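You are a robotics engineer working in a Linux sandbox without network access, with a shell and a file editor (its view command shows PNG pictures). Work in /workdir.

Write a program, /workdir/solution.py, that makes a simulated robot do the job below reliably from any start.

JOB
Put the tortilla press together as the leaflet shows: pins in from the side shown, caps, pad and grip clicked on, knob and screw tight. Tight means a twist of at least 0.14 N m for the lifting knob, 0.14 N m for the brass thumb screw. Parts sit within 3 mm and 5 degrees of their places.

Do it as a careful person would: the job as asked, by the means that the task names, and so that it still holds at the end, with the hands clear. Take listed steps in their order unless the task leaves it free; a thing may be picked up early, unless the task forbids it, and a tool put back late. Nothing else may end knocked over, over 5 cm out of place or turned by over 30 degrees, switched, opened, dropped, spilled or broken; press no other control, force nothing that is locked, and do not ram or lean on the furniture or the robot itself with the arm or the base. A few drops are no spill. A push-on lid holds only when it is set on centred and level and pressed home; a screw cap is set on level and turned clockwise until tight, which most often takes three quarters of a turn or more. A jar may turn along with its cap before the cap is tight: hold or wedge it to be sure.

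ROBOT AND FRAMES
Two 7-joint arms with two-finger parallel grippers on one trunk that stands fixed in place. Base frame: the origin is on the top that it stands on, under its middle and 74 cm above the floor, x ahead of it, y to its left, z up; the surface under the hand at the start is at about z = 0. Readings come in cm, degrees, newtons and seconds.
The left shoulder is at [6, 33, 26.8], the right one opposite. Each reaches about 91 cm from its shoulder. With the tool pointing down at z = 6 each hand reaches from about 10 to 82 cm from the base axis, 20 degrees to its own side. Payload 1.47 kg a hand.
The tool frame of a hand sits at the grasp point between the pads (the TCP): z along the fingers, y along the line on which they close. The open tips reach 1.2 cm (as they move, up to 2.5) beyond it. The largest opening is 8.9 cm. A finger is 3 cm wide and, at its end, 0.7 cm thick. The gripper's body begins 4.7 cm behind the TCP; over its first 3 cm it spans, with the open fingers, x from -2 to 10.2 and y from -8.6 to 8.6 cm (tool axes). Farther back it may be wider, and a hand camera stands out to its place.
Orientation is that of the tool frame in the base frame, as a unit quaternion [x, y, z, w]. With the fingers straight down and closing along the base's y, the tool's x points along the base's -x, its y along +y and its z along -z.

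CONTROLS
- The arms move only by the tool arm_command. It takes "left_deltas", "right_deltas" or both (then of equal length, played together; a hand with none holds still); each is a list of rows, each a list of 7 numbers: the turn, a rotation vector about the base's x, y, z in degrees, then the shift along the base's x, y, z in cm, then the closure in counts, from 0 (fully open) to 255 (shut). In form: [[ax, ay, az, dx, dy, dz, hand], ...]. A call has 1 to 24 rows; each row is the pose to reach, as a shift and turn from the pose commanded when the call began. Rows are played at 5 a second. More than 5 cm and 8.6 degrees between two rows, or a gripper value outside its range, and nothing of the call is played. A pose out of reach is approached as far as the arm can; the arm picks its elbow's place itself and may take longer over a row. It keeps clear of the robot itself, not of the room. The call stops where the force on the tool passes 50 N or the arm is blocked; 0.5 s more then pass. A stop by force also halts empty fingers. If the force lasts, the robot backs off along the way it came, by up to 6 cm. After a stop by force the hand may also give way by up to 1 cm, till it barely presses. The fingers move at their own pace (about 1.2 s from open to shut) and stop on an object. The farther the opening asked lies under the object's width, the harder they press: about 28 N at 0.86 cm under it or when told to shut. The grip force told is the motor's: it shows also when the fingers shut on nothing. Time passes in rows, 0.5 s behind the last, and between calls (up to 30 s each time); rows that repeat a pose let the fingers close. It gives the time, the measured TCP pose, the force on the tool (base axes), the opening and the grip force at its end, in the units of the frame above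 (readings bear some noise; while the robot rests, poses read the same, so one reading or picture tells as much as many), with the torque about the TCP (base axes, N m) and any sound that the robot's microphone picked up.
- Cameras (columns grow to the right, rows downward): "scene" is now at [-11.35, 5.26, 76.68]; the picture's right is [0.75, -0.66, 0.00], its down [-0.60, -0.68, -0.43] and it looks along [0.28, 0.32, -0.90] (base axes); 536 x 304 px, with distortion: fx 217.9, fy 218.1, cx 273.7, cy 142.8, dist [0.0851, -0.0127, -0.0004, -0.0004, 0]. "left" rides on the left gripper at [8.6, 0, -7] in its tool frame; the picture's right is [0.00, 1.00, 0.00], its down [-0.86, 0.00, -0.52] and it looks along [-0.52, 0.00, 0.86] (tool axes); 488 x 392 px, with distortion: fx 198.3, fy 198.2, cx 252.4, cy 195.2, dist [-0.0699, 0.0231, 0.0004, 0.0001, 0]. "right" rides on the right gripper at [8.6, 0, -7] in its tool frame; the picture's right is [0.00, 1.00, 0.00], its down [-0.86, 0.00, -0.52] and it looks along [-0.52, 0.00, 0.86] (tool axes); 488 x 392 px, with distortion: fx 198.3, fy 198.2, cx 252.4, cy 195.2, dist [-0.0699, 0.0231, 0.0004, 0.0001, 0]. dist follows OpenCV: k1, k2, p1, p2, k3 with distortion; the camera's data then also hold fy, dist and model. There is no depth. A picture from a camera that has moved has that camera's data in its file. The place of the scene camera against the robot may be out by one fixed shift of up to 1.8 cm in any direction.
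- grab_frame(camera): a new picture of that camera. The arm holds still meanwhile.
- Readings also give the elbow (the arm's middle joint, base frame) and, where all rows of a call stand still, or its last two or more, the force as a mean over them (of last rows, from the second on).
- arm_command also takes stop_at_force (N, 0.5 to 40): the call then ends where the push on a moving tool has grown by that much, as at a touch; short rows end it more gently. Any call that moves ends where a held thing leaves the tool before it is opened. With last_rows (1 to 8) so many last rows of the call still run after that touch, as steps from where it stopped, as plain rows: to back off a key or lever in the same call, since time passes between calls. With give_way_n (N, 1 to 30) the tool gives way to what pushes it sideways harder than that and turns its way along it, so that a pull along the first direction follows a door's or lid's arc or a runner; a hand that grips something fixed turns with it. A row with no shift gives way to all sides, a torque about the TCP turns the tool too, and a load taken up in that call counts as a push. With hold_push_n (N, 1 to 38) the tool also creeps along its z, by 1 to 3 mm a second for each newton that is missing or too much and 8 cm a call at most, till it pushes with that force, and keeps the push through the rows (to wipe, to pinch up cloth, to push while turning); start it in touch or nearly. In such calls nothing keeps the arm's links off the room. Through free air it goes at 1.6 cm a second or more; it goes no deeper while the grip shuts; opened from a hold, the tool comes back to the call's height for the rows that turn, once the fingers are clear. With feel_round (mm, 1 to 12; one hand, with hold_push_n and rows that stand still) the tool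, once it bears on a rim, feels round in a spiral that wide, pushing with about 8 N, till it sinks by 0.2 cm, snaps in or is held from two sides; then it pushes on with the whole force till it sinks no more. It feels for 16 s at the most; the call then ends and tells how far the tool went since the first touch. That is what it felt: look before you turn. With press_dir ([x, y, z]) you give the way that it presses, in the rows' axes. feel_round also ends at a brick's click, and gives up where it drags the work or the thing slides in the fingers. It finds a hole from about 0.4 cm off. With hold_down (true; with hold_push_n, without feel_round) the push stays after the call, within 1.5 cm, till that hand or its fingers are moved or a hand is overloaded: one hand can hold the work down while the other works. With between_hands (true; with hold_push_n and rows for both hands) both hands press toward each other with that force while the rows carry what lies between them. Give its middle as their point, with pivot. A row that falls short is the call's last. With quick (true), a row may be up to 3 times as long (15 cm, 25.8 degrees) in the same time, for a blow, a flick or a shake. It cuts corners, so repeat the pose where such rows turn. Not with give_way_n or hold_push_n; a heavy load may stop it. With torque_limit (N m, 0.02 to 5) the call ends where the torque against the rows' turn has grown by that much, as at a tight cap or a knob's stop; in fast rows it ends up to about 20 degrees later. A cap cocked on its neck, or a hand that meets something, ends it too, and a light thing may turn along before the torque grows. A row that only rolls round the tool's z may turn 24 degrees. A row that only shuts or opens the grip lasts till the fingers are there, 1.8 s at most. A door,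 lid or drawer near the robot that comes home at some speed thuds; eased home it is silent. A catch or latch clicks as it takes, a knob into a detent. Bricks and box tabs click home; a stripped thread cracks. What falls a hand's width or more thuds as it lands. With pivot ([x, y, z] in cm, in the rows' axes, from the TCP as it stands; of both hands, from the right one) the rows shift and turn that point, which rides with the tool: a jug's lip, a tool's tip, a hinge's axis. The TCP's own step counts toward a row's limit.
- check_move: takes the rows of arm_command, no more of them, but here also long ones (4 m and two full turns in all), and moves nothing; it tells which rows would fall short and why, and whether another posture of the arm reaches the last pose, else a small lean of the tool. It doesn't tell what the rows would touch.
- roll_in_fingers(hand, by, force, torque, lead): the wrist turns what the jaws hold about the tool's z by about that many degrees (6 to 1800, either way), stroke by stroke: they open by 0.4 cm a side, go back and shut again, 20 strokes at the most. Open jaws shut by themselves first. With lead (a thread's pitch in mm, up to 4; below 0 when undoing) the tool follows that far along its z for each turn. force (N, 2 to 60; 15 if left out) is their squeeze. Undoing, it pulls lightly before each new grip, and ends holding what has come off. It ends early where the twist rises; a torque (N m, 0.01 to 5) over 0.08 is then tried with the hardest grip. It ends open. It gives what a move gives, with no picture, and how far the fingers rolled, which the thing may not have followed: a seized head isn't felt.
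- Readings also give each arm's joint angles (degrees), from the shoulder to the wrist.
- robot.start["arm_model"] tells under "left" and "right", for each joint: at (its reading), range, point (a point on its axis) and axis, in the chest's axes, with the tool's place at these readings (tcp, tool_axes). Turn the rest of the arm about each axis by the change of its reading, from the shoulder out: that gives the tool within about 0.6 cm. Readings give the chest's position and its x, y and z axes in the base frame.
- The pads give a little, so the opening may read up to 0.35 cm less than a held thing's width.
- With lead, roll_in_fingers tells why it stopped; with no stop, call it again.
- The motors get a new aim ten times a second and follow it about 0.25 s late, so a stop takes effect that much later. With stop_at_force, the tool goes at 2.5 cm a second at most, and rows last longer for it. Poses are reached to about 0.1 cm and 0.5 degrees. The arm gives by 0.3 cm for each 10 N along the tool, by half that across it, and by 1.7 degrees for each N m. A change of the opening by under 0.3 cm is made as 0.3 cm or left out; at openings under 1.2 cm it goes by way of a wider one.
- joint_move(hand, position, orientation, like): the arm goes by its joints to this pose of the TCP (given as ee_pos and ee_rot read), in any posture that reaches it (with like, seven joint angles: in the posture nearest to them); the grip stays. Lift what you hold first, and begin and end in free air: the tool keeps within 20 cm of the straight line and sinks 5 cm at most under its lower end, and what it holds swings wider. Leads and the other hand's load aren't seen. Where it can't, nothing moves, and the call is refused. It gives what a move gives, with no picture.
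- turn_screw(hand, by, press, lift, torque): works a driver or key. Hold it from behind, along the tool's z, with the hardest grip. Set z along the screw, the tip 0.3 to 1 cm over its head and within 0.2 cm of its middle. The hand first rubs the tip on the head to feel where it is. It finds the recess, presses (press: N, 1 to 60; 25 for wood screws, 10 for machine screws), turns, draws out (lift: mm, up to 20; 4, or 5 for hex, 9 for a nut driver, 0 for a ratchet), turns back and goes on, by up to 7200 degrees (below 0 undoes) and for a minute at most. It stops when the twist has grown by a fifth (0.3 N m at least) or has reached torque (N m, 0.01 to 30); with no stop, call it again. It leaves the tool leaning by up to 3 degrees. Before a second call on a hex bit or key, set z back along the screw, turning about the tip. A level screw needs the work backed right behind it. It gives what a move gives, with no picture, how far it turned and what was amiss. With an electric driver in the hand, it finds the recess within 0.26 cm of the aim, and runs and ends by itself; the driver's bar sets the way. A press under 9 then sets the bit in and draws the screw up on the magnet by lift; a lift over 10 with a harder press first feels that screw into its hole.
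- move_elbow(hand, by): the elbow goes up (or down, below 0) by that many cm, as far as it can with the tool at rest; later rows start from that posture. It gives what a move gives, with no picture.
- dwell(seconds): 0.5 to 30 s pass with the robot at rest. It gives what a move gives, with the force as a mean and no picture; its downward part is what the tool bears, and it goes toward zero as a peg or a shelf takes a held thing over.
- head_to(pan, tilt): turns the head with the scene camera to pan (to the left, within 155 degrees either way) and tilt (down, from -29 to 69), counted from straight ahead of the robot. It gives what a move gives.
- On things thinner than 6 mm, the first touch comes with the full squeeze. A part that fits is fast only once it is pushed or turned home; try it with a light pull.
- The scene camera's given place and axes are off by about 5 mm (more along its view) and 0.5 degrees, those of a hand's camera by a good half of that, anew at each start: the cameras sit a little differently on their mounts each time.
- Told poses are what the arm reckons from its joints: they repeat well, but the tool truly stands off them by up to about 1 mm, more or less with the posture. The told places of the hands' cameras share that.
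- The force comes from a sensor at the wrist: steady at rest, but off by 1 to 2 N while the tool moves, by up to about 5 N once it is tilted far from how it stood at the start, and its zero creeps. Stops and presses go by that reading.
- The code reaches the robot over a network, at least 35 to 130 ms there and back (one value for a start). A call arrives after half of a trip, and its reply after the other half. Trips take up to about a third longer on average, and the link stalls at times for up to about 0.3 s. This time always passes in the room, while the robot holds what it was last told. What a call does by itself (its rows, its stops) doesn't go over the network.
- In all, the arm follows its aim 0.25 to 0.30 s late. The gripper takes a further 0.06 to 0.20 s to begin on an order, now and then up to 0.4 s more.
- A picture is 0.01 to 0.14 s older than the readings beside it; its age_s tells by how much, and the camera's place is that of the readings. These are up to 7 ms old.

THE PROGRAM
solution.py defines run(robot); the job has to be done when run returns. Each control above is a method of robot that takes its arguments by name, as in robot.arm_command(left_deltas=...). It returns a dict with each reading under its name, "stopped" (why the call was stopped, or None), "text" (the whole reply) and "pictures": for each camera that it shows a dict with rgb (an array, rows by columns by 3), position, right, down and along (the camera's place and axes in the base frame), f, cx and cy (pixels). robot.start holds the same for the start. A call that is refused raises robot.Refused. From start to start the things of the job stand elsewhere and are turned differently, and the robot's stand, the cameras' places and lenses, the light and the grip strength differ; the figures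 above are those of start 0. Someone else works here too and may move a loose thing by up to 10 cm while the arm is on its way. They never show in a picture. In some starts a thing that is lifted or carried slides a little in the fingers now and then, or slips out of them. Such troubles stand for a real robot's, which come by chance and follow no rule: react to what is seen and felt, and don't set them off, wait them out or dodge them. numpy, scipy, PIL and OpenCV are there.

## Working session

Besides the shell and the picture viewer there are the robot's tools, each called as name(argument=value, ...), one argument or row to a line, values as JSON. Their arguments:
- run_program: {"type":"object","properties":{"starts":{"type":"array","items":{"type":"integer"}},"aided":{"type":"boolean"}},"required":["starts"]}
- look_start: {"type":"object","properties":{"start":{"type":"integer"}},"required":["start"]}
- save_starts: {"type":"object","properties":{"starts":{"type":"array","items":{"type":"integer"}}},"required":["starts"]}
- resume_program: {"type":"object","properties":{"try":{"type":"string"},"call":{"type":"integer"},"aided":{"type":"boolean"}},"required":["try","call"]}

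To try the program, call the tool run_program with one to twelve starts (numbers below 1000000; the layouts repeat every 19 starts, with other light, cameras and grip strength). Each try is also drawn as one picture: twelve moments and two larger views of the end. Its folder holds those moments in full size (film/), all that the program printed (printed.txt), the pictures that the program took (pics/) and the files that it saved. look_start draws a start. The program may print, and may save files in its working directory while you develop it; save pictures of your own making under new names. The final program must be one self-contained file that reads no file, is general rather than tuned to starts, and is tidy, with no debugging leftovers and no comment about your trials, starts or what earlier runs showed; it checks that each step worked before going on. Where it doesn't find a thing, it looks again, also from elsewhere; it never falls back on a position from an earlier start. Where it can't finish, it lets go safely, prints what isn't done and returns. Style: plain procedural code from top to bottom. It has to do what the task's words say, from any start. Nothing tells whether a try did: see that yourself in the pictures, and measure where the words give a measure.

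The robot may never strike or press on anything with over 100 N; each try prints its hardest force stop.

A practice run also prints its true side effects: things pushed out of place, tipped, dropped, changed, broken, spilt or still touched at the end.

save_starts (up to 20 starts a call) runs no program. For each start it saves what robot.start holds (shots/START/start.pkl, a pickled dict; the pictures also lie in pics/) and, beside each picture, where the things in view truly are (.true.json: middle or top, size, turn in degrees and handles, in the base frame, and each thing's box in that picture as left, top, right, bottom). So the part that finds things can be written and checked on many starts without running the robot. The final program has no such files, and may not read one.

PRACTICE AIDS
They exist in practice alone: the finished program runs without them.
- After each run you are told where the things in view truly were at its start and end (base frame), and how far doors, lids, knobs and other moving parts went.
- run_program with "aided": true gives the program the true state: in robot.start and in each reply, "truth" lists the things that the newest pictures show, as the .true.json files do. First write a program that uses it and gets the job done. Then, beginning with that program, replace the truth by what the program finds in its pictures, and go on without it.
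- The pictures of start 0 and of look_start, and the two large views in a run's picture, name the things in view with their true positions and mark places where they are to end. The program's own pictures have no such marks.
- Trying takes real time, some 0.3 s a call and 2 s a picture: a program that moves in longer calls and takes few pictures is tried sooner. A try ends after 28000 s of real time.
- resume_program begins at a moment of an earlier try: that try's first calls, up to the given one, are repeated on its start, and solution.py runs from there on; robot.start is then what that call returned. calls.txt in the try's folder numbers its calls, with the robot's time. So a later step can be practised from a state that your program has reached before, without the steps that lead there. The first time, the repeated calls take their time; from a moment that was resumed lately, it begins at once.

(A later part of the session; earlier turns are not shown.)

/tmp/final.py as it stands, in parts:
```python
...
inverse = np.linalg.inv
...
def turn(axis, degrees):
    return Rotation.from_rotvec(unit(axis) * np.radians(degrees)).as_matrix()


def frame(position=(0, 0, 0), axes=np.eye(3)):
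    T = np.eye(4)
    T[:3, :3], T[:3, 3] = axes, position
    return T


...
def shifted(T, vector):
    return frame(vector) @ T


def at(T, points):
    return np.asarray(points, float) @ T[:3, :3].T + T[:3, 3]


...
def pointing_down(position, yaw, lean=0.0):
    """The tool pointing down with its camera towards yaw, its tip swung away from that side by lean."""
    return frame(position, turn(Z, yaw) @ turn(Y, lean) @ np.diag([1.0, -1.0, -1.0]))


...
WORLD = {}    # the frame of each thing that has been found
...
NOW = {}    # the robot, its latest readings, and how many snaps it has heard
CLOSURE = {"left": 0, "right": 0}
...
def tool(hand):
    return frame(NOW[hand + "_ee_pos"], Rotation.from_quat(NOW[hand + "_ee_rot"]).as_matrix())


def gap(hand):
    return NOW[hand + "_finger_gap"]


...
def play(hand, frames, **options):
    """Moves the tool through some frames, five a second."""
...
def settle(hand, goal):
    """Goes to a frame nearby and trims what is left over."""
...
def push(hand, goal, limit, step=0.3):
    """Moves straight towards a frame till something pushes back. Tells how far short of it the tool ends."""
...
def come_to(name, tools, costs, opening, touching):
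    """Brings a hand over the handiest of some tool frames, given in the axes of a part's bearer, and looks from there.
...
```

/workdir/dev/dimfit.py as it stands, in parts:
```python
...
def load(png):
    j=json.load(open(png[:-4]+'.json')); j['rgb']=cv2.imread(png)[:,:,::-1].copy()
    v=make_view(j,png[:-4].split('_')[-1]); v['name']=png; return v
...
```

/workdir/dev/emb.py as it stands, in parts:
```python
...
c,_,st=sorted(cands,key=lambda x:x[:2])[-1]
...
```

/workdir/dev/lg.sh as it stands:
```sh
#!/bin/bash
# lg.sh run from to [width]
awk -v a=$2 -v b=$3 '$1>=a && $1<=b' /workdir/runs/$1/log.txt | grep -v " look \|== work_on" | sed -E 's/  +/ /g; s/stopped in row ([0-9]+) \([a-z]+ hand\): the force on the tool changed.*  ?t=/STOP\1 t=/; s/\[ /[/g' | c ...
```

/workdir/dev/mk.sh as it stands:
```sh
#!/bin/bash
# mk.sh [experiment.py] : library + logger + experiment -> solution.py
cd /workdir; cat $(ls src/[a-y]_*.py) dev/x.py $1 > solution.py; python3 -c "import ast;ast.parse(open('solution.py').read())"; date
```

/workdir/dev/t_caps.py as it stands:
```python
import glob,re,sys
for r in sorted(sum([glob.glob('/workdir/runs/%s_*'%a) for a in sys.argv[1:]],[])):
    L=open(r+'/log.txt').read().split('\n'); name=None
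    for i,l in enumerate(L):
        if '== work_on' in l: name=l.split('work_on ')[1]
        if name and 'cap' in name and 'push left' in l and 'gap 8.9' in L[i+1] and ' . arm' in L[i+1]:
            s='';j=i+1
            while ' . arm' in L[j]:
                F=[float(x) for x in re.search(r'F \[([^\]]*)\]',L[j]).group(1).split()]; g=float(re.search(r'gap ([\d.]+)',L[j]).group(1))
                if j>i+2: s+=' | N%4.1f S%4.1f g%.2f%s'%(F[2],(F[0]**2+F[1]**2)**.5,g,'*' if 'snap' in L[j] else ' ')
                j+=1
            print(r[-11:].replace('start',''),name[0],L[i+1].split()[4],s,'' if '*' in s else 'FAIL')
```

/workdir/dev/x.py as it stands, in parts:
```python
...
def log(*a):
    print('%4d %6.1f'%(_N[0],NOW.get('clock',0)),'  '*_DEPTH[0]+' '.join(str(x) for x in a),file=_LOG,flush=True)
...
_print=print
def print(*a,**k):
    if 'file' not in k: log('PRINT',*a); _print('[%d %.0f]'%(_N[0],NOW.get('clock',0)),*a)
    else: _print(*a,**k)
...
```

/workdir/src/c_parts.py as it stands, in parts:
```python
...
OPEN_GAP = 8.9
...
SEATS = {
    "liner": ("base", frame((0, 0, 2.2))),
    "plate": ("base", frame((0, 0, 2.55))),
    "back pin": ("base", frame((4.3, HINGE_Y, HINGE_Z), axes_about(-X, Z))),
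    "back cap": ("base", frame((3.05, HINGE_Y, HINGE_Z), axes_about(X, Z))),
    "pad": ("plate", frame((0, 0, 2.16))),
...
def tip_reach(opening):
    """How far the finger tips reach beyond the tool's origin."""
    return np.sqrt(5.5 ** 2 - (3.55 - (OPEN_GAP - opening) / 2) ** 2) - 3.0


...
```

```bash
cd /workdir; cat > dev/t_end.py <<'E'
"""End state of logged runs in the press's axes, from the last truth of each part."""
import pickle,glob,sys,numpy as np
np.set_printoptions(precision=2,suppress=True,linewidth=200)
NOM={'press liner':(1.5,0),'top plate':(0,1.5),'lever pad':(0,0),'lifting knob':(-5,-2.2),'brass thumb screw':(5,-2.2),'press lever':(0,-0.4),'lever grip':(0,6.8)}
for r in sorted(sum([glob.glob('/workdir/runs/%s_*'%a) for a in sys.argv[1:]],[])):
    d=pickle.load(open(r+'/log.pkl','rb')); last={}; pins=[]
    for v in d['views'][-8:]:
        tr=v['state']['NOW'].get('truth') or []
        for t in tr: last[t['name']]=t
        if sum(t['name']=='hinge pin' for t in tr)==2: pins=[t for t in tr if t['name']=='hinge pin']
    b=last['press base']; yaw=np.radians(b['yaw']); c=np.array(b['centre'][:2])
    R=np.array([[np.cos(yaw),-np.sin(yaw)],[np.sin(yaw),np.cos(yaw)]])
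    s=''
    for n,p in NOM.items():
        if n in last:
            e=(np.array(last[n]['centre'][:2])-c)@R-p
            s+=' %s %5.2f %5.2f z%.1f'%(n.split()[-1][:4],*e,last[n]['centre'][2])+(' %+d'%((last[n]['yaw']-b['yaw']+180)%360-180) if n in('top plate','press lever','press liner') else '')
    print(r[-11:].replace('start',''),s,[round(float(((np.array(t['centre'][:2])-c)@R)[0]),2) for t in pins])
E
python3 dev/t_end.py 044 045 | cut -c1-230; python3 dev/t_caps.py 045 | grep -A1 FAIL
```

```text
044_62  line -0.10 -0.10 z3.4 +0 plat -0.10 -0.10 z4.0 +0 pad -0.10 -0.10 z5.4 knob  0.00 -0.20 z5.2 scre  0.00 -0.10 z4.8 leve -0.10 -0.10 z4.9 +0 grip -0.10  0.00 z6.8 [-0.4, -0.5]
044_63  line -0.10 -0.00 z3.4 +0 plat -0.10 -0.10 z4.0 +0 pad -0.09 -0.11 z5.4 knob -0.05 -0.06 z5.2 scre -0.13 -0.07 z4.8 leve  0.03  0.00 z4.9 +1 grip -0.08  0.01 z6.8 [-0.33, -0.47]
044_68  line  0.01  0.12 z3.4 +0 plat -0.10 -0.09 z4.0 -1 pad -0.08 -0.12 z5.4 knob -0.15 -0.02 z5.2 scre -0.11 -0.13 z4.8 leve  0.01 -0.11 z4.9 +0 grip -0.02  0.04 z6.8 [-0.39, -0.49]
044_69  line -0.28  0.05 z3.4 +0 plat -0.12  0.01 z4.0 +0 pad -0.10 -0.02 z5.4 knob -0.15 -0.02 z5.2 scre -0.13 -0.04 z4.8 leve -0.01 -0.01 z4.9 +1 grip -0.14  0.12 z6.8 [-0.41, -0.51]
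044_70  line  0.03 -0.02 z3.4 -1 plat -0.00 -0.07 z4.0 -1 pad  0.00  0.00 z5.4 knob -0.05  0.10 z5.2 scre -0.07 -0.08 z4.8 leve  0.01 -0.01 z4.9 +0 grip  0.12  0.02 z6.8 [-0.51, -0.32]
044_71  line  0.05 -0.03 z3.4 -1 plat  0.10 -0.07 z4.0 +0 pad  0.07 -0.12 z5.4 knob  0.07 -0.13 z5.2 scre  0.07 -0.09 z4.8 leve -0.01 -0.01 z4.9 +0 grip  0.09  0.04 z6.8 [-0.48, -0.38]
044_74  line -0.07  0.02 z3.4 +0 plat -0.02 -0.07 z4.0 +0 pad -0.07 -0.12 z5.4 knob -0.04  0.01 z5.2 scre -0.05 -0.15 z4.8 leve -0.01 -0.01 z4.9 +0 grip -0.05  0.07 z6.8 [-0.34, -0.46]
044_75  line  0.01 -0.12 z3.4 +0 plat  0.10 -0.09 z4.0 -1 pad  0.08 -0.12 z5.4 knob  0.03 -0.02 z5.2 scre  0.03 -0.10 z4.8 leve  0.11 -0.03 z4.9 +0 grip  0.12  0.02 z6.8 [-0.41, -0.22]
044_76  line  0.00 -0.07 z3.4 +0 plat -0.02 -0.20 z4.0 +0 pad  0.00 -0.10 z5.4 knob  0.04 -0.09 z5.2 scre  0.04 -0.11 z4.8 leve  0.01 -0.10 z4.9 +0 grip -0.02  0.00 z6.8 [-0.43, -0.37]
044_77  line  0.00 -0.02 z3.4 -1 plat  0.03 -0.10 z4.0 -1 pad  0.01 -0.10 z5.4 knob -0.09 -0.07 z5.2 scre -0.07 -0.25 z4.8 leve  0.03 -0.10 z4.9 -1 grip  0.14  0.02 z6.8 [-0.5, -0.3]
044_78  line -0.15  0.19 z3.4 +0 plat -0.05 -0.11 z4.0 +0 pad -0.05 -0.09 z5.4 knob -0.07 -0.09 z5.2 scre -0.00 -0.12 z4.8 leve -0.01 -0.05 z4.9 +0 grip  0.04  0.09 z6.8 [-0.46, -0.48]
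044_79  line -0.00  0.03 z3.4 +0 plat -0.03 -0.00 z4.0 -1 pad  0.00  0.00 z5.4 knob -0.06  0.11 z5.2 scre -0.06 -0.01 z4.8 leve -0.09 -0.00 z4.9 -1 grip -0.02  0.10 z6.8 [-0.43, -0.37]
045_64  line  0.03 -0.11 z3.4 +0 plat  0.04 -0.19 z4.0 -1 pad  0.01 -0.10 z5.4 knob  0.03 -0.02 z5.2 scre  0.03 -0.20 z4.8 leve -0.04 -0.11 z4.9 +0 grip -0.03  0.05 z6.8 [-0.43, -0.36]
045_65  line -0.04 -0.05 z3.4 +0 plat -0.05 -0.07 z4.0 +0 pad -0.10 -0.02 z5.4 knob -0.09 -0.10 z5.2 scre -0.01 -0.06 z4.8 leve -0.00 -0.01 z4.9 +0 grip -0.04 -0.01 z6.8 [-0.37, -0.43]
045_66  line -0.09 -0.10 z3.4 +0 plat -0.00  0.00 z4.0 +0 pad  0.00  0.00 z5.4 knob  0.04 -0.05 z5.2 scre  0.06  0.05 z4.8 leve  0.13  0.01 z4.9 -1 grip  0.22  0.03 z6.8 [-0.43, -0.37]
045_67  line  0.13 -0.04 z3.4 +1 plat -0.00 -0.07 z4.0 -1 pad -0.02 -0.10 z5.4 knob  0.03 -0.02 z5.2 scre  0.03 -0.10 z4.8 leve  0.11 -0.03 z4.9 +0 grip  0.24  0.10 z6.8 [-0.41, -0.32]
045_72  line -0.10  0.07 z3.4 +0 plat  0.03 -0.09 z4.0 -1 pad  0.01 -0.10 z5.4 knob  0.03 -0.02 z5.2 scre  0.03 -0.20 z4.8 leve -0.04 -0.11 z4.9 +0 grip -0.02 -0.05 z6.8 [-0.43, -0.36]
045_73  line  0.00  0.03 z3.4 +0 plat -0.01 -0.20 z4.0 +0 pad  0.01 -0.10 z5.4 knob -0.02 -0.05 z5.2 scre  0.03 -0.17 z4.8 leve  0.04 -0.10 z4.9 +0 grip  0.10  0.04 z6.8 [-0.36, -0.43]
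045_80  line -0.05 -0.15 z3.4 +1 plat -0.14 -0.10 z4.0 +0 pad -0.08 -0.12 z5.4 knob -0.07 -0.12 z5.2 scre -0.13 -0.09 z4.8 leve -0.01 -0.11 z4.9 +1 grip -0.18 -0.03 z6.8 [-0.42, -0.57]
045_81  line -0.10 -0.10 z3.4 +0 plat -0.00  0.00 z4.0 +0 pad  0.00  0.00 z5.4 knob  0.00 -0.00 z5.2 scre  0.00 -0.00 z4.8 leve  0.00  0.00 z4.9 +0 grip -0.00  0.10 z6.8 [-0.5, -0.4]
045_88  line -0.09  0.07 z3.4 +0 plat -0.07 -0.09 z4.0 -1 pad -0.10 -0.02 z5.4 knob -0.07 -0.01 z5.2 scre -0.07 -0.10 z4.8 leve -0.02 -0.01 z4.9 -1 grip  0.10  0.04 z6.8 [-0.58, -0.44]
045_90  line  0.08  0.07 z3.4 -1 plat  0.00 -0.04 z4.0 +0 pad  0.00  0.00 z5.4 knob -0.00 -0.01 z5.2 scre  0.07 -0.09 z4.8 leve -0.01 -0.01 z4.9 +0 grip -0.10  0.10 z6.8 [-0.48, -0.38]
045_93  line  0.03  0.02 z3.4 +0 plat -0.12  0.01 z4.0 -1 pad -0.10 -0.02 z5.4 knob -0.07  0.10 z5.2 scre -0.13 -0.04 z4.8 leve -0.01 -0.01 z4.9 +0 grip  0.07  0.07 z6.8 [-0.51, -0.51]
045_94  line  0.03  0.01 z3.4 +0 plat -0.05 -0.17 z4.0 -1 pad -0.02 -0.10 z5.4 knob -0.03 -0.08 z5.2 scre -0.06 -0.19 z4.8 leve  0.10 -0.13 z4.9 +0 grip  0.10  0.01 z6.8 [-0.46, -0.39]
045_66 b l  | N28.0 S13.9 g9.05  | N26.7 S10.1 g8.04  | N25.3 S 9.0 g7.97  | N20.9 S 7.5 g7.87  | N18.5 S 6.5 g7.87  | N16.2 S 5.9 g7.87  | N11.6 S 5.0 g7.85  | N 1.8 S 4.9 g7.61  FAIL
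045_67 b l  | N27.9 S 7.4 g8.99  | N27.2 S 4.8 g7.96* | N24.7 S 3.6 g7.91  | N22.4 S 2.9 g7.89  | N19.6 S 2.7 g7.89  | N16.9 S 2.9 g7.89  | N12.2 S 4.4 g7.89  | N 2.8 S 7.6 g7.59  
--
045_94 b l  | N28.3 S14.0 g9.05  | N26.4 S10.1 g7.67  | N25.5 S 8.5 g7.67  | N20.8 S 7.1 g7.65  | N18.6 S 6.7 g7.65  | N16.2 S 6.7 g7.65  | N13.7 S 5.7 g7.65  | N 2.1 S 7.7 g7.65  FAIL
045_94 b l  | N29.7 S13.0 g9.05  | N29.7 S 8.9 g7.95* | N26.8 S 7.3 g7.92  | N24.5 S 6.2 g7.92  | N19.4 S 4.3 g7.88  | N17.0 S 3.6 g7.88  | N15.2 S 3.7 g7.88  | N 0.9 S 8.2 g7.60  
```

```bash
cd /workdir; for s in 044_start70 044_start77 045_start66 045_start67 045_start80; do echo $s; awk '/== work_on lever/{buf=""} {buf=buf"\n"$0} END{print buf}' runs/$s/log.txt | grep "refit base\|refit lever\|closed on" | head -4 | cut -c1-150; done
```

```text
044_start70
 440 1055.0   refit base True share 0.69 col 0.45 [38.86 27.22  0.  ] x-79.0 z[0. 0. 1.] ERR [0.06 0.02 0.24] yaw -1.0 cpu 3.5
 440 1055.0   refit lever True share 0.91 col 0.17 [29.35 25.27  3.47] x-78.8 z[ 0.   -0.01  1.  ] ERR [ 0.   -0.04 -0.08] yaw -0.8
 443 1063.4   refit base True share 0.71 col 0.58 [38.74 27.27  0.  ] x-78.7 z[0. 0. 1.] ERR [-0.06  0.07  0.24] yaw -0.7 cpu 1.4
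044_start77
 496 1108.0   refit base True share 0.76 col 0.55 [33.56 26.7   0.  ] x-93.6 z[0. 0. 1.] ERR [-0.04  0.    0.24] yaw -0.6
 496 1108.0   refit lever True share 0.91 col 0.19 [23.94 27.14  3.58] x-93.9 z[ 0. -0.  1.] ERR [ 0.05 -0.09  0.  ] yaw 0.1
 499 1113.6   closed on lever gap 1.40 at [31.01 26.77  8.92] x176.3 z[-0.  0. -1.]
 506 1128.7   refit base True share 0.70 col 0.59 [33.53 26.78  0.  ] x-93.6 z[0. 0. 1.] ERR [-0.07  0.08  0.24] yaw -0.6 cpu 1.4
045_start66
 544 1237.6   refit base True share 0.80 col 0.47 [33.07 10.69  0.  ] x-94.1 z[0. 0. 1.] ERR [ 0.07 -0.01  0.24] yaw -0.1
 544 1237.6   refit lever True share 0.92 col 0.16 [23.35 11.44  3.55] x-94.8 z[-0.   -0.01  1.  ] ERR [-0.06  0.06 -0.01] yaw 0.2
 549 1249.5   refit base True share 0.72 col 0.56 [32.93 10.7   0.  ] x-94.5 z[0. 0. 1.] ERR [-0.07  0.    0.24] yaw -0.5 cpu 1.6
045_start67
 533 1193.7   refit base True share 0.75 col 0.49 [33.27 36.23  0.  ] x-78.5 z[0. 0. 1.] ERR [-0.03 -0.07  0.24] yaw -0.5
 533 1193.7   refit lever True share 0.80 col 0.19 [23.87 34.22  3.49] x-78.5 z[ 0.01 -0.01  1.  ] ERR [ 0.03 -0.04 -0.11] yaw -0.5
 536 1198.9   refit base True share 0.64 col 0.54 [33.26 36.28  0.  ] x-78.3 z[0. 0. 1.] ERR [-0.04 -0.02  0.24] yaw -0.3 cpu 1.3
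045_start80
 556 1257.7   refit base True share 0.76 col 0.35 [38.57 27.51  0.  ] x80.5 z[0. 0. 1.] ERR [-0.03 -0.09  0.24] yaw 0.5
 556 1257.7   refit lever True share 0.82 col 0.27 [48.05 26.07  3.59] x81.1 z[-0.01 -0.01  1.  ] ERR [-0.17 -0.01 -0.02] yaw 0.1
 559 1263.0   refit base True share 0.72 col 0.50 [38.63 27.39  0.  ] x81.0 z[0. 0. 1.] ERR [ 0.03 -0.21  0.24] yaw 1.0 cpu 1.6
```

```bash
cd /workdir; dev/lg.sh 045_start66 362 412 170 | grep -v "mount\|roomier\|travelled\|way_to\|make_room" | cut -c1-170; echo; dev/lg.sh 045_start67 430 445 170 | grep -v "mount\|roomier\|way_to" | cut -c1-170
```

```text
 364 906.1 refit base True share 0.68 col 0.66 [32.9 10.71 0. ] x-94.5 z[0. 0. 1.] ERR [-0.1 0.01 0.24] yaw -0.5 cpu 1.4
 364 906.1 refit front cap True share 0.95 col 0.74 [23.11 8.36 3.57] x85.4 z[-0.08 -1. 0. ] ERR [-0.05 0.07 0.08] tilt 90/91
 364 906.1 out_of_seat front cap 0.08
 364 906.1 refit front pin True share 0.90 col 0.51 [23.02 7.2 3.61] x85.0 z[0.08 1. -0.01] ERR [-0.01 0.03 0.08] tilt 90/90
 364 906.1 out_of_seat front pin 0.00
 366 911.5 push left 0.05 lim 6 at [23.22 10.14 5.35]
 367 911.5 . arm_c l [23.26, 10.14, 5.15] F [-2.4 1.5 8.6] gap 8.88 t=913.5
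 368 913.5 . arm_c l [23.29, 10.17, 5.04] F [-4.7 4.7 17.4] gap 8.93 t=915.5
 369 915.5 . arm_c l [23.33, 10.26, 4.91] F [-5.9 8.5 27.3] gap 8.95 t=917.5
 370 917.5 . arm_c l [23.37, 10.35, 5.36] F [-5.1 10.9 27.9] gap 8.09 t=924.3
 371 924.3 . arm_c l [23.39, 10.31, 5.46] F [-3.9 9.2 24.4] gap 7.92 t=926.3
 372 926.3 . arm_c l [23.39, 10.31, 5.48] F [-3.1 8.8 21.8] gap 7.92 t=928.3
 373 928.3 . arm_c l [23.39, 10.32, 5.5] F [-2.2 8.4 19.4] gap 7.92 t=930.3
 374 930.3 . arm_c l [23.38, 10.33, 5.48] F [-1.2 7.7 16.3] gap 7.87 t=932.2
 375 932.2 . arm_c l [23.37, 10.34, 5.51] F [0. 7.3 13.5] gap 7.87 t=934.2
 376 934.2 . arm_c l [23.39, 10.45, 5.58] F [3.7 6.7 2.1] gap 7.63 t=936.2
 378 939.2 PRINT front cap: the front cap has not clicked
 381 944.1 refit base True share 0.79 col 0.52 [32.97 10.76 0. ] x-94.4 z[0. 0. 1.] ERR [-0.03 0.06 0.24] yaw -0.4
 381 944.1 refit front pin True share 0.77 col 0.52 [23.14 7.74 3.6 ] x86.1 z[0.07 1. -0.01] ERR [-0.02 -0.02 -0.03] tilt 90/89
 381 944.1 out_of_seat front pin 0.52
 383 947.7 push left 0.07 lim 6 at [24.05 16.75 5.22]
 384 949.1 closed on front pin gap 1.61 at [24.06 16.75 5.21] x-94.4 z[-0.17 0.01 -0.98]
 385 950.7 push left 0.14 lim 6 at [24.04 16.11 5.21]
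 387 953.3 let go
 389 954.9 . joint l [24.53, 16.01, 17.92] F [0.3 -0.3 -0.1] gap 2.76 t=956.3
 395 969.6 refit base True share 0.64 col 0.78 [32.88 10.75 0. ] x-94.3 z[0. 0. 1.] ERR [-0.12 0.05 0.24] yaw -0.3 cpu 1.3
 395 969.6 refit front cap False share 0.38 col -0.08 [23.12 8.4 3.6 ] x0.0 z[-0.07 -1. 0. ] ERR [-0.54 1.31 2.7 ] tilt 90/180
 395 969.6 LOSE front cap is not on its seat marks 0
 395 969.6 PRINT front cap: the front cap is not on its seat
 395 969.6 find front cap
 404 989.0 refit front cap False share 0.47 col -0.07 [23.12 8.4 3.6 ] x0.0 z[-0.07 -1. 0. ] ERR [-0.54 1.31 2.7 ] tilt 90/180
 404 989.0 search front cap mark 1.75 [23.54 6.25 1.78] x-180.0 z[-0. 0. -1.] ERR [-0.06 0.05 -0.01] tilt 180/180
 406 991.4 . joint r [25.75, 2.58, 20.35] F [0. 0.2 -0.2] gap 8.88 t=992.8
 409 997.4 . joint l [26.04, 77.01, 37.95] F [0.1 -0.5 -0.2] gap 2.76 t=999.1

 431 1004.1 push left 0.05 lim 6 at [24.48 33.31 5.3 ]
 432 1004.1 . arm_c l [24.64, 33.29, 5.15] F [-0.2 1.1 8.2] gap 8.88 t=1006.1
 433 1006.1 . arm_c l [24.87, 33.44, 4.98] F [0.6 4.6 16.8] gap 8.97 t=1008.1
 434 1008.1 . arm_c l [25.01, 33.46, 4.79] F [-0.5 8.5 27.2] gap 8.97 t=1010.2
 435 1010.2 . arm_c l [25.11, 33.59, 5.29] F [0.9 11.5 26.6] gap 7.96 t=1017.0
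 436 1017.0 . arm_c l [25.11, 33.59, 5.3] F [1.2 11.5 25.6] gap 7.96 t=1019.0
 437 1019.0 . arm_c l [25.11, 33.59, 5.31] F [2.6 11.7 22.2] gap 7.96 t=1021.0
 438 1021.0 . arm_c l [25.1, 33.59, 5.33] F [3.5 12.4 19.3] gap 7.96 t=1023.0
 439 1023.0 . arm_c l [25.12, 33.59, 5.35] F [4.3 12.6 16.3] gap 7.96 t=1025.0
 440 1025.0 . arm_c l [25.12, 33.59, 5.38] F [5.3 12.7 12.8] gap 7.91 t=1027.0
 441 1027.0 . arm_c l [24.97, 33.5, 5.57] F [8.3 11.8 2.7] gap 7.59 t=1029.0
 443 1032.3 PRINT front cap: the front cap has not clicked
 444 1035.6 travelled left [23.4 39.28 10.17] x-79.3 z[-0.17 -0.03 -0.99] q[-12. -43. -8. 173. -7. 60. -92.]
```

```bash
cd /workdir; cat > dev/e63.py <<'E'
def exp(robot):
    name=NAME; NOW['troubles']=0
    pin, tip = name.replace("cap", "pin"), frame((X0, SEATS[name][1][1, 3], 4.4), turn(Y, TILT))
    tools = np.array([tip @ pointing_down(X * OPEN_GAP / 2, yaw, lean) @ frame(-Z * tip_reach(OPEN_GAP)) for lean in (0, -12, 12) for yaw in (90, -90)])
    hand, index, views = come_to(name, tools, np.repeat([0, 1, 1], 2), OPEN_GAP, (name, pin))
    B=WORLD['base']; goal=B@tools[index]
    def rep(s):
        NOW['truth']=NOW['robot'].grab_frame(camera=hand)['truth']
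        tr=[(t['name'][:3],at(inverse(B),t['centre']).round(2)) for t in NOW['truth'] if t['name'] in ('hinge pin','pin cap') and t['centre'][2]>3]
        T=inverse(B)@tool(hand); g=gap(hand)
        ends=sorted((at(T,(0,s*g/2,tip_reach(g))).round(2).tolist() for s in (-1,1)))
        _print(s,'F',(B[:3,:3].T@NOW[hand+'_force']).round(1),'M',(B[:3,:3].T@NOW[hand+'_moment']).round(2),'g',g,'A',ends[0][::2],'B',ends[1][::2],*['%s %.2f %.2f'%(n,c[0],c[2]) for n,c in tr if c[1]*tip[1,3]>0],'SNAP' if NOW['snaps']>sn else '')
    sn=NOW['snaps']
    settle(hand, shifted(goal, 1.2 * Z)); push(hand, goal, 6, 0.2); rep(hand)
    for force, closure, dx in STAGES:
        CLOSURE[hand] = closure
        play(hand, [shifted(tool(hand),B[:3,0]*dx)] * 7, hold_push_n=force, press_dir=[0, 0, -1]); rep(str(force))
        if NOW['snaps']>sn: break
NAME='back cap'; X0=-3.2; TILT=3
STAGES=[(8,0,0),(18,0,0),(28,0,0),(28,0,-0.25),(28,12,0),(28,22,0),(28,32,0),(28,255,0)]
E
python3 dev/emb.py 041_start58 145 dev/e63.py
```

```text
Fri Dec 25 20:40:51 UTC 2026
state of call 141
```

resume_program(
  try="041_start58",
  call=145,
  aided=true,
)

```text
start 58: the program ran to its end; ended at 306 s after 24 calls; force stops 0; side effects: press pin1 is still touched; press cap1 is still touched; picture: runs/046_start58/film.png
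truly, at the start (base frame, cm): press base middle [30.2, 26.7, 2.4], turned -85.0 degrees; press liner middle [40.4, 49.4, 1.2], turned -92.0 degrees; top plate middle [19.5, 47.5, 1.6], turned 9.0 degrees; press lever middle [28.8, 10.9, 3.3], turned -93.0 degrees; hinge pin middle [18.1, 2.2, 2.1], turned 177.0 degrees; hinge pin middle [23.1, 1.9, 2.1], turned 177.0 degrees; pin cap middle [17.7, -4.9, 1.6], turned 177.0 degrees; pin cap middle [22.7, -5.2, 1.6], turned 177.0 degrees; lever pad middle [47.5, 19.0, 0.7], turned -90.0 degrees; lifting knob middle [48.2, -0.8, 1.5], turned 64.0 degrees; brass thumb screw middle [28.3, -4.5, 2.1], turned 139.0 degrees; lever grip middle [35.3, 3.8, 1.9], turned -93.0 degrees; sausage slice middle [42.0, -12.7, 1.5], turned -82.0 degrees; sausage slice middle [35.5, -12.7, 1.5], turned -90.0 degrees; cheese cube middle [42.0, -18.7, 1.7], turned -82.0 degrees; parts board middle [29.6, 3.3, 2.6], turned -93.0 degrees
truly, at the end (base frame, cm): press base middle [33.0, 26.8, 2.4], turned -94.0 degrees; press liner middle [32.9, 25.4, 3.4], turned -93.0 degrees; top plate middle [34.5, 26.6, 4.0], turned -93.0 degrees; press lever middle [28.8, 10.9, 3.3], turned -93.0 degrees; hinge pin middle [18.1, 2.2, 2.1], turned 177.0 degrees; hinge pin middle [42.7, 26.6, 3.6], turned -178.0 degrees; pin cap middle [17.7, -4.9, 1.6], turned 176.0 degrees; pin cap middle [42.4, 22.4, 3.7], turned -179.0 degrees; lever pad middle [47.5, 19.0, 0.7], turned -90.0 degrees; lifting knob middle [48.2, -0.8, 1.5], turned 64.0 degrees; brass thumb screw middle [28.3, -4.5, 2.1], turned 139.0 degrees; lever grip middle [35.4, 3.8, 1.9], turned -93.0 degrees; press leaflet middle [62.8, 25.3, 13.3], turned -91.0 degrees; parts board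 middle [29.6, 3.3, 2.6], turned -93.0 degrees; rubber pad middle [23.8, 50.5, 0.1], turned -85.0 degrees; skewer leaflet middle [63.4, -37.0, 13.3], turned -90.0 degrees
left F [-0.   0.1  0.3] M [-0.01 -0.    0.  ] g 8.88 A [-3.19, 4.45] B [5.68, 4.01] hin -0.48 3.50 pin 3.92 3.50 
8 F [-1.3 -1.9  8. ] M [-0.    0.38  0.08] g 8.91 A [-3.28, 4.33] B [5.61, 3.78] hin -0.48 3.60 pin 3.92 3.70 
18 F [-6.2 -5.4 18.5] M [-0.08  0.92  0.2 ] g 9.0 A [-3.63, 4.21] B [5.34, 3.5] hin -0.48 3.60 pin 3.92 3.70 
28 F [-8.  -7.9 27.3] M [-0.06  1.34  0.34] g 9.0 A [-3.7, 4.18] B [5.26, 3.32] hin -0.48 3.60 pin 3.92 3.70 
28 F [-4.5 -9.1 27.8] M [-0.07  1.33  0.41] g 9.0 A [-3.83, 4.16] B [5.13, 3.31] hin -0.48 3.60 pin 3.92 3.70 
28 F [-8.6 -7.9 27.8] M [-0.09  1.23  0.3 ] g 8.97 A [-3.99, 4.14] B [4.94, 3.28] hin -0.39 3.60 pin 3.92 3.70 
28 F [-7.2 -7.7 25.5] M [-0.07  1.12  0.31] g 8.88 A [-3.93, 4.12] B [4.91, 3.31] hin -0.39 3.60 pin 3.92 3.70 
28 F [-3.6 -7.3 26.7] M [-0.09  1.35  0.36] g 8.52 A [-3.62, 4.21] B [4.85, 3.36] hin -0.39 3.60 pin 3.92 3.70 
28 F [ 0.6 -7.2 26.8] M [-0.09  1.49  0.19] g 7.71 A [-2.97, 4.3] B [4.7, 3.48] hin -0.39 3.60 pin 3.82 3.70 SNAP
[169 306] cpu 1
```

```bash
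cd /workdir && ls src && cat dev/mk.sh && wc -l src/*.py && cat dev/e63.py
```

```text
a_head.py
b_shapes.py
c_parts.py
d_fit.py
e_fit.py
f_arms.py
g_find.py
h_room.py
i_plan.py
j_motion.py
k_watch.py
l_steps.py
m_secure.py
n_run.py
#!/bin/bash
# mk.sh [experiment.py] : library + logger + experiment -> solution.py
cd /workdir; cat $(ls src/[a-y]_*.py) dev/x.py $1 > solution.py; python3 -c "import ast;ast.parse(open('solution.py').read())"; date
    69 src/a_head.py
   100 src/b_shapes.py
   153 src/c_parts.py
    63 src/d_fit.py
   101 src/e_fit.py
    68 src/f_arms.py
   220 src/g_find.py
   118 src/h_room.py
   267 src/i_plan.py
   199 src/j_motion.py
   205 src/k_watch.py
   192 src/l_steps.py
   168 src/m_secure.py
    60 src/n_run.py
  1983 total
def exp(robot):
    name=NAME; NOW['troubles']=0
    pin, tip = name.replace("cap", "pin"), frame((X0, SEATS[name][1][1, 3], 4.4), turn(Y, TILT))
    tools = np.array([tip @ pointing_down(X * OPEN_GAP / 2, yaw, lean) @ frame(-Z * tip_reach(OPEN_GAP)) for lean in (0, -12, 12) for yaw in (90, -90)])
    hand, index, views = come_to(name, tools, np.repeat([0, 1, 1], 2), OPEN_GAP, (name, pin))
    B=WORLD['base']; goal=B@tools[index]
    def rep(s):
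        NOW['truth']=NOW['robot'].grab_frame(camera=hand)['truth']
        tr=[(t['name'][:3],at(inverse(B),t['centre']).round(2)) for t in NOW['truth'] if t['name'] in ('hinge pin','pin cap') and t['centre'][2]>3]
        T=inverse(B)@tool(hand); g=gap(hand)
        ends=sorted((at(T,(0,s*g/2,tip_reach(g))).round(2).tolist() for s in (-1,1)))
        _print(s,'F',(B[:3,:3].T@NOW[hand+'_force']).round(1),'M',(B[:3,:3].T@NOW[hand+'_moment']).round(2),'g',g,'A',ends[0][::2],'B',ends[1][::2],*['%s %.2f %.2f'%(n,c[0],c[2]) for n,c in tr if c[1]*tip[1,3]>0],'SNAP' if NOW['snaps']>sn else '')
    sn=NOW['snaps']
    settle(hand, shifted(goal, 1.2 * Z)); push(hand, goal, 6, 0.2); rep(hand)
    for force, closure, dx in STAGES:
        CLOSURE[hand] = closure
        play(hand, [shifted(tool(hand),B[:3,0]*dx)] * 7, hold_push_n=force, press_dir=[0, 0, -1]); rep(str(force))
        if NOW['snaps']>sn: break
NAME='back cap'; X0=-3.2; TILT=3
STAGES=[(8,0,0),(18,0,0),(28,0,0),(28,0,-0.25),(28,12,0),(28,22,0),(28,32,0),(28,255,0)]
```

```bash
cd /workdir && cat src/m_secure.py
```

```text
# ---------------------------------------------------------------- making the parts fast

def come_to(name, tools, costs, opening, touching):
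    """Brings a hand over the handiest of some tool frames, given in the axes of a part's bearer, and looks from there.

    Gives the hand, that frame's index and the views."""
    bearer, maps = SEATS[name][0], obstacles(*touching)
    table = np.array([strain(hand, WORLD[bearer] @ tools, (opening,), maps) + costs for hand in HANDS])
    if not np.isfinite(table.min()):
        make_room(0.0)
        raise Trouble("there is no room to work on the %s" % name)
    row, index = np.unravel_index(table.argmin(), table.shape)
    hand, before, views = HANDS[row], WORLD[bearer], []
    if name in ("plate", "lever"):
        travel(hand, hinge_viewpoint(hand, before @ tools[index], -1))
        views.append(look(hand))
    travel(hand, shifted(before @ tools[index], 5 * Z))
    set_gap(hand, opening)
    views.append(look(hand))
    check_bearer(name, views)
    if apart(before, WORLD[bearer]) > 1.5:
        raise Trouble("the press has shifted")
    return hand, index, views


def holds_at_seat(name):
    """The fitting grasps of a part on its seat, in its bearer's axes, with what speaks against each."""
    tools, costs = grasps(kind_of(name), True)
    goals = spins(name, SEATS[name][1])
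    return (goals[None] @ tools[:, None]).reshape(-1, 4, 4), np.repeat(costs, len(goals))


def out_of_seat(name, views):
    """Finds a part at its seat. Tells how far out it stands along its z."""
    if not on_seat(name, views):
        FAILED.append((views[-1]["camera"], views[-1]["tool"]))
        lose(name, "is not on its seat")
    return standing_out(name)


def press_till_snap(hand, direction, step):
    """Presses on bit by bit. Tells whether a snap was heard."""
    snaps, start, before = NOW["snaps"], tool(hand)[:3, 3], np.array(NOW[hand + "_force"])
    for _ in range(14):
        stopped = move(hand, shifted(tool(hand), direction * step), step)
        if stopped or NOW["snaps"] > snaps or (before - NOW[hand + "_force"]) @ direction > 30 or (tool(hand)[:3, 3] - start) @ direction > 1.5:
            break
    return NOW["snaps"] > snaps


def check_lying(name):
    """Makes sure that the liner, the plate or the lever lies in its place, and centres it within its hinge's play."""
    hinged = {"plate": "back cap", "lever": "front cap"}.get(name) in DONE
    handles = ("knob", "screw") if hinged and name == "plate" else (name,)
    if len(handles) > 1:
        tools = np.array([SEATS[name][1] @ pointing_down(SEATS[handle][1][:3, 3] + Z * 3.7, yaw, lean) for handle in handles
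                          for lean in (0, -15, 15) for yaw in (90, -90)])
        costs = np.zeros(len(tools))
    else:
        tools, costs = holds_at_seat(name)
    hand, index, views = come_to(name, tools, costs, max(OPENING[handle] for handle in handles), handles)
    if not on_seat(name, views):
        FAILED.append((hand, tool(hand)))
        if not hinged:
            forget(name)
        raise Trouble("the %s is not seen on its seat" % name)
    off = inverse(seat_of(name)) @ WORLD[name]
    amiss = max(np.hypot(*off[:2, 3]), off[2, 3], np.linalg.norm(rotation_between(np.eye(4), off)) / 10)
    if hinged and abs(at(off, (0, 12 * (name == "lever"), 0))[0]) > 0.12:
        close_at(hand, WORLD["base"] @ tools[index], handles[index * len(handles) // len(tools)])
        let_go(hand, gap(hand) + 1.2)
    elif not hinged and amiss > (0.3 if name == "liner" else 0.45):
        del BEARER[name]
        raise Trouble("the %s lies askew" % name)


def push_pin_home(name):
    """Pushes a pin in if it stands out, or if its cap sits on it without having clicked."""
    tools, costs = holds_at_seat(name)
    hand, index, views = come_to(name, tools, costs, OPENING["pin"], (name,))
    out, cap = out_of_seat(name, views), name.replace("pin", "cap")
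    if out > 0.17 or BEARER.get(cap) == SEATS[cap][0] and cap not in DONE:
        home = WORLD["base"] @ tools[index]
        close_at(hand, shifted(home, seat_of(name)[:3, 2] * out), name)
        left = push(hand, shifted(home, seat_of(name)[:3, 2] * -0.3), 6, 0.2)
        let_go(hand, WIDTH["pin"] + 1.2)
        if left > 0.7:
            raise Trouble("the %s does not go home" % name)


def click_cap(name):
    """One finger holds the pin by pressing on its head, while the other squeezes the cap on."""
    pin, tip = name.replace("cap", "pin"), frame((-3.2, SEATS[name][1][1, 3], 4.4), turn(Y, 3))
    tools = np.array([tip @ pointing_down(X * OPEN_GAP / 2, yaw, lean) @ frame(-Z * tip_reach(OPEN_GAP))
                      for lean in (0, -12, 12) for yaw in (90, -90)])
    hand, index, views = come_to(name, tools, np.repeat([0, 1, 1], 2), OPEN_GAP, (name, pin))
    DONE.discard(pin)
    out = out_of_seat(name, views)
    if out_of_seat(pin, views) > 0.45:
        FAILED.append((hand, tool(hand)))
        raise Trouble("the %s has slid back" % pin)
    goal, snaps = shifted(WORLD["base"] @ tools[index], WORLD["base"][:3, 0] * max(0.0, out - 0.45)), NOW["snaps"]
    settle(hand, shifted(goal, 1.2 * Z))
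    if push(hand, goal, 6, 0.2) < 0.8:
        firm = (28, 30, 26)[NOW["troubles"] % 3]
        for force, closure in [(8, 0), (18, 0), (firm, 0)] + [(firm - less, 255) for less in range(0, 16, 3)] + [(2, 255)]:
            CLOSURE[hand] = closure
            play(hand, [tool(hand)] * 7, hold_push_n=force, press_dir=[0, 0, -1])
        set_gap(hand, gap(hand) + 0.8)
    move(hand, shifted(tool(hand), 3 * Z), 1.0)
    if NOW["snaps"] == snaps:
        FAILED.append((hand, goal))
        raise Trouble("the %s has not clicked" % name)
    DONE.add(pin)


def click_pad(name):
    """Presses the pad home with the shut fingers."""
    top = SEATS[name][1][2, 3] + CORNERS[name][:, 2].max()
    tools = np.array([pointing_down((0, 0, top + 0.5), yaw, lean) @ frame(-Z * tip_reach(0)) for lean in (0, -10, 10) for yaw in range(0, 360, 30)])
    hand, index, views = come_to(name, tools, np.repeat([0, 1, 1], 12), 0.0, (name,))
    out_of_seat(name, views)
    goal, snaps = WORLD["plate"] @ tools[index], NOW["snaps"]
    move(hand, shifted(goal, Z))
    push(hand, shifted(goal, -Z), 6, 0.2)
    clicked = NOW["snaps"] > snaps or press_till_snap(hand, -Z, 0.15)
    move(hand, shifted(goal, 3 * Z))
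    if not clicked:
        lose(name, "has not clicked")


def click_grip(name):
    """Takes the grip again and pushes it home; faster at each try, so that the press has no time to slide."""
    tools, costs = holds_at_seat(name)
    hand, index, views = come_to(name, tools, costs, OPENING[name], (name, "lever"))
    along = seat_of(name)[:3, 2]
    close_at(hand, shifted(WORLD["lever"] @ tools[index], along * out_of_seat(name, views)), name)
    start, clicked = tool(hand), press_till_snap(hand, -along, min(0.3 + 0.7 * NOW["troubles"], 2.4))
    move(hand, shifted(tool(hand), 0.25 * along + Z * (start[2, 3] - tool(hand)[2, 3])), 0.5)
    let_go(hand, OPENING[name])
    if not clicked:
        raise Trouble("the grip has not clicked")


def tighten(name):
    """Rolls the knob or the screw down its thread till the twist tells that it is tight."""
    place, run = SEATS[name][1][:3, 3], ENTRY[name][0]
    tools = np.array([pointing_down(place + Z * (3.65 + run), yaw) for yaw in range(0, 360, 15)])
    hand, index, views = come_to(name, tools, 0, WIDTH[name] + 1.3, (name,))
    out = out_of_seat(name, views)
    goal = frame(middle_of(name, WORLD[name]) * [1, 1, 0] + Z * (seat_of(name)[2, 3] + 3.65 + out), (WORLD["plate"] @ tools[index])[:3, :3])
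    close_at(hand, goal, name)
    stopped = None
    for _ in range(4):
        stopped = stopped or call("roll_in_fingers", hand=hand, by=1440, force=15, torque=0.21, lead=1.5 if name == "screw" else 1.0)
    let_go(hand, WIDTH[name] + 1.3)
    views = [look(hand)]
    check_bearer(name, views)
    if out_of_seat(name, views) > 0.3 or "twist" not in (stopped or ""):
        raise Trouble("the %s is not tight" % name)
    if name == "screw":
        DONE.discard("plate")


SECURE = {"liner": check_lying, "plate": check_lying, "lever": check_lying, "pin": push_pin_home, "cap": click_cap,
          "pad": click_pad, "grip": click_grip, "knob": tighten, "screw": tighten}
```

```bash
cd /workdir && cat src/[a-y]_*.py > solution.py && python3 -c "import ast;ast.parse(open('solution.py').read())" && grep -n -i -E "truth|open\(|pickle|imwrite|save" solution.py; wc solution.py; cp solution.py old/solution_047.py
```

```text
1046:def seat_is_open(name):
1663:    if not seat_is_open(name):
  1983  13355 100084 solution.py
```

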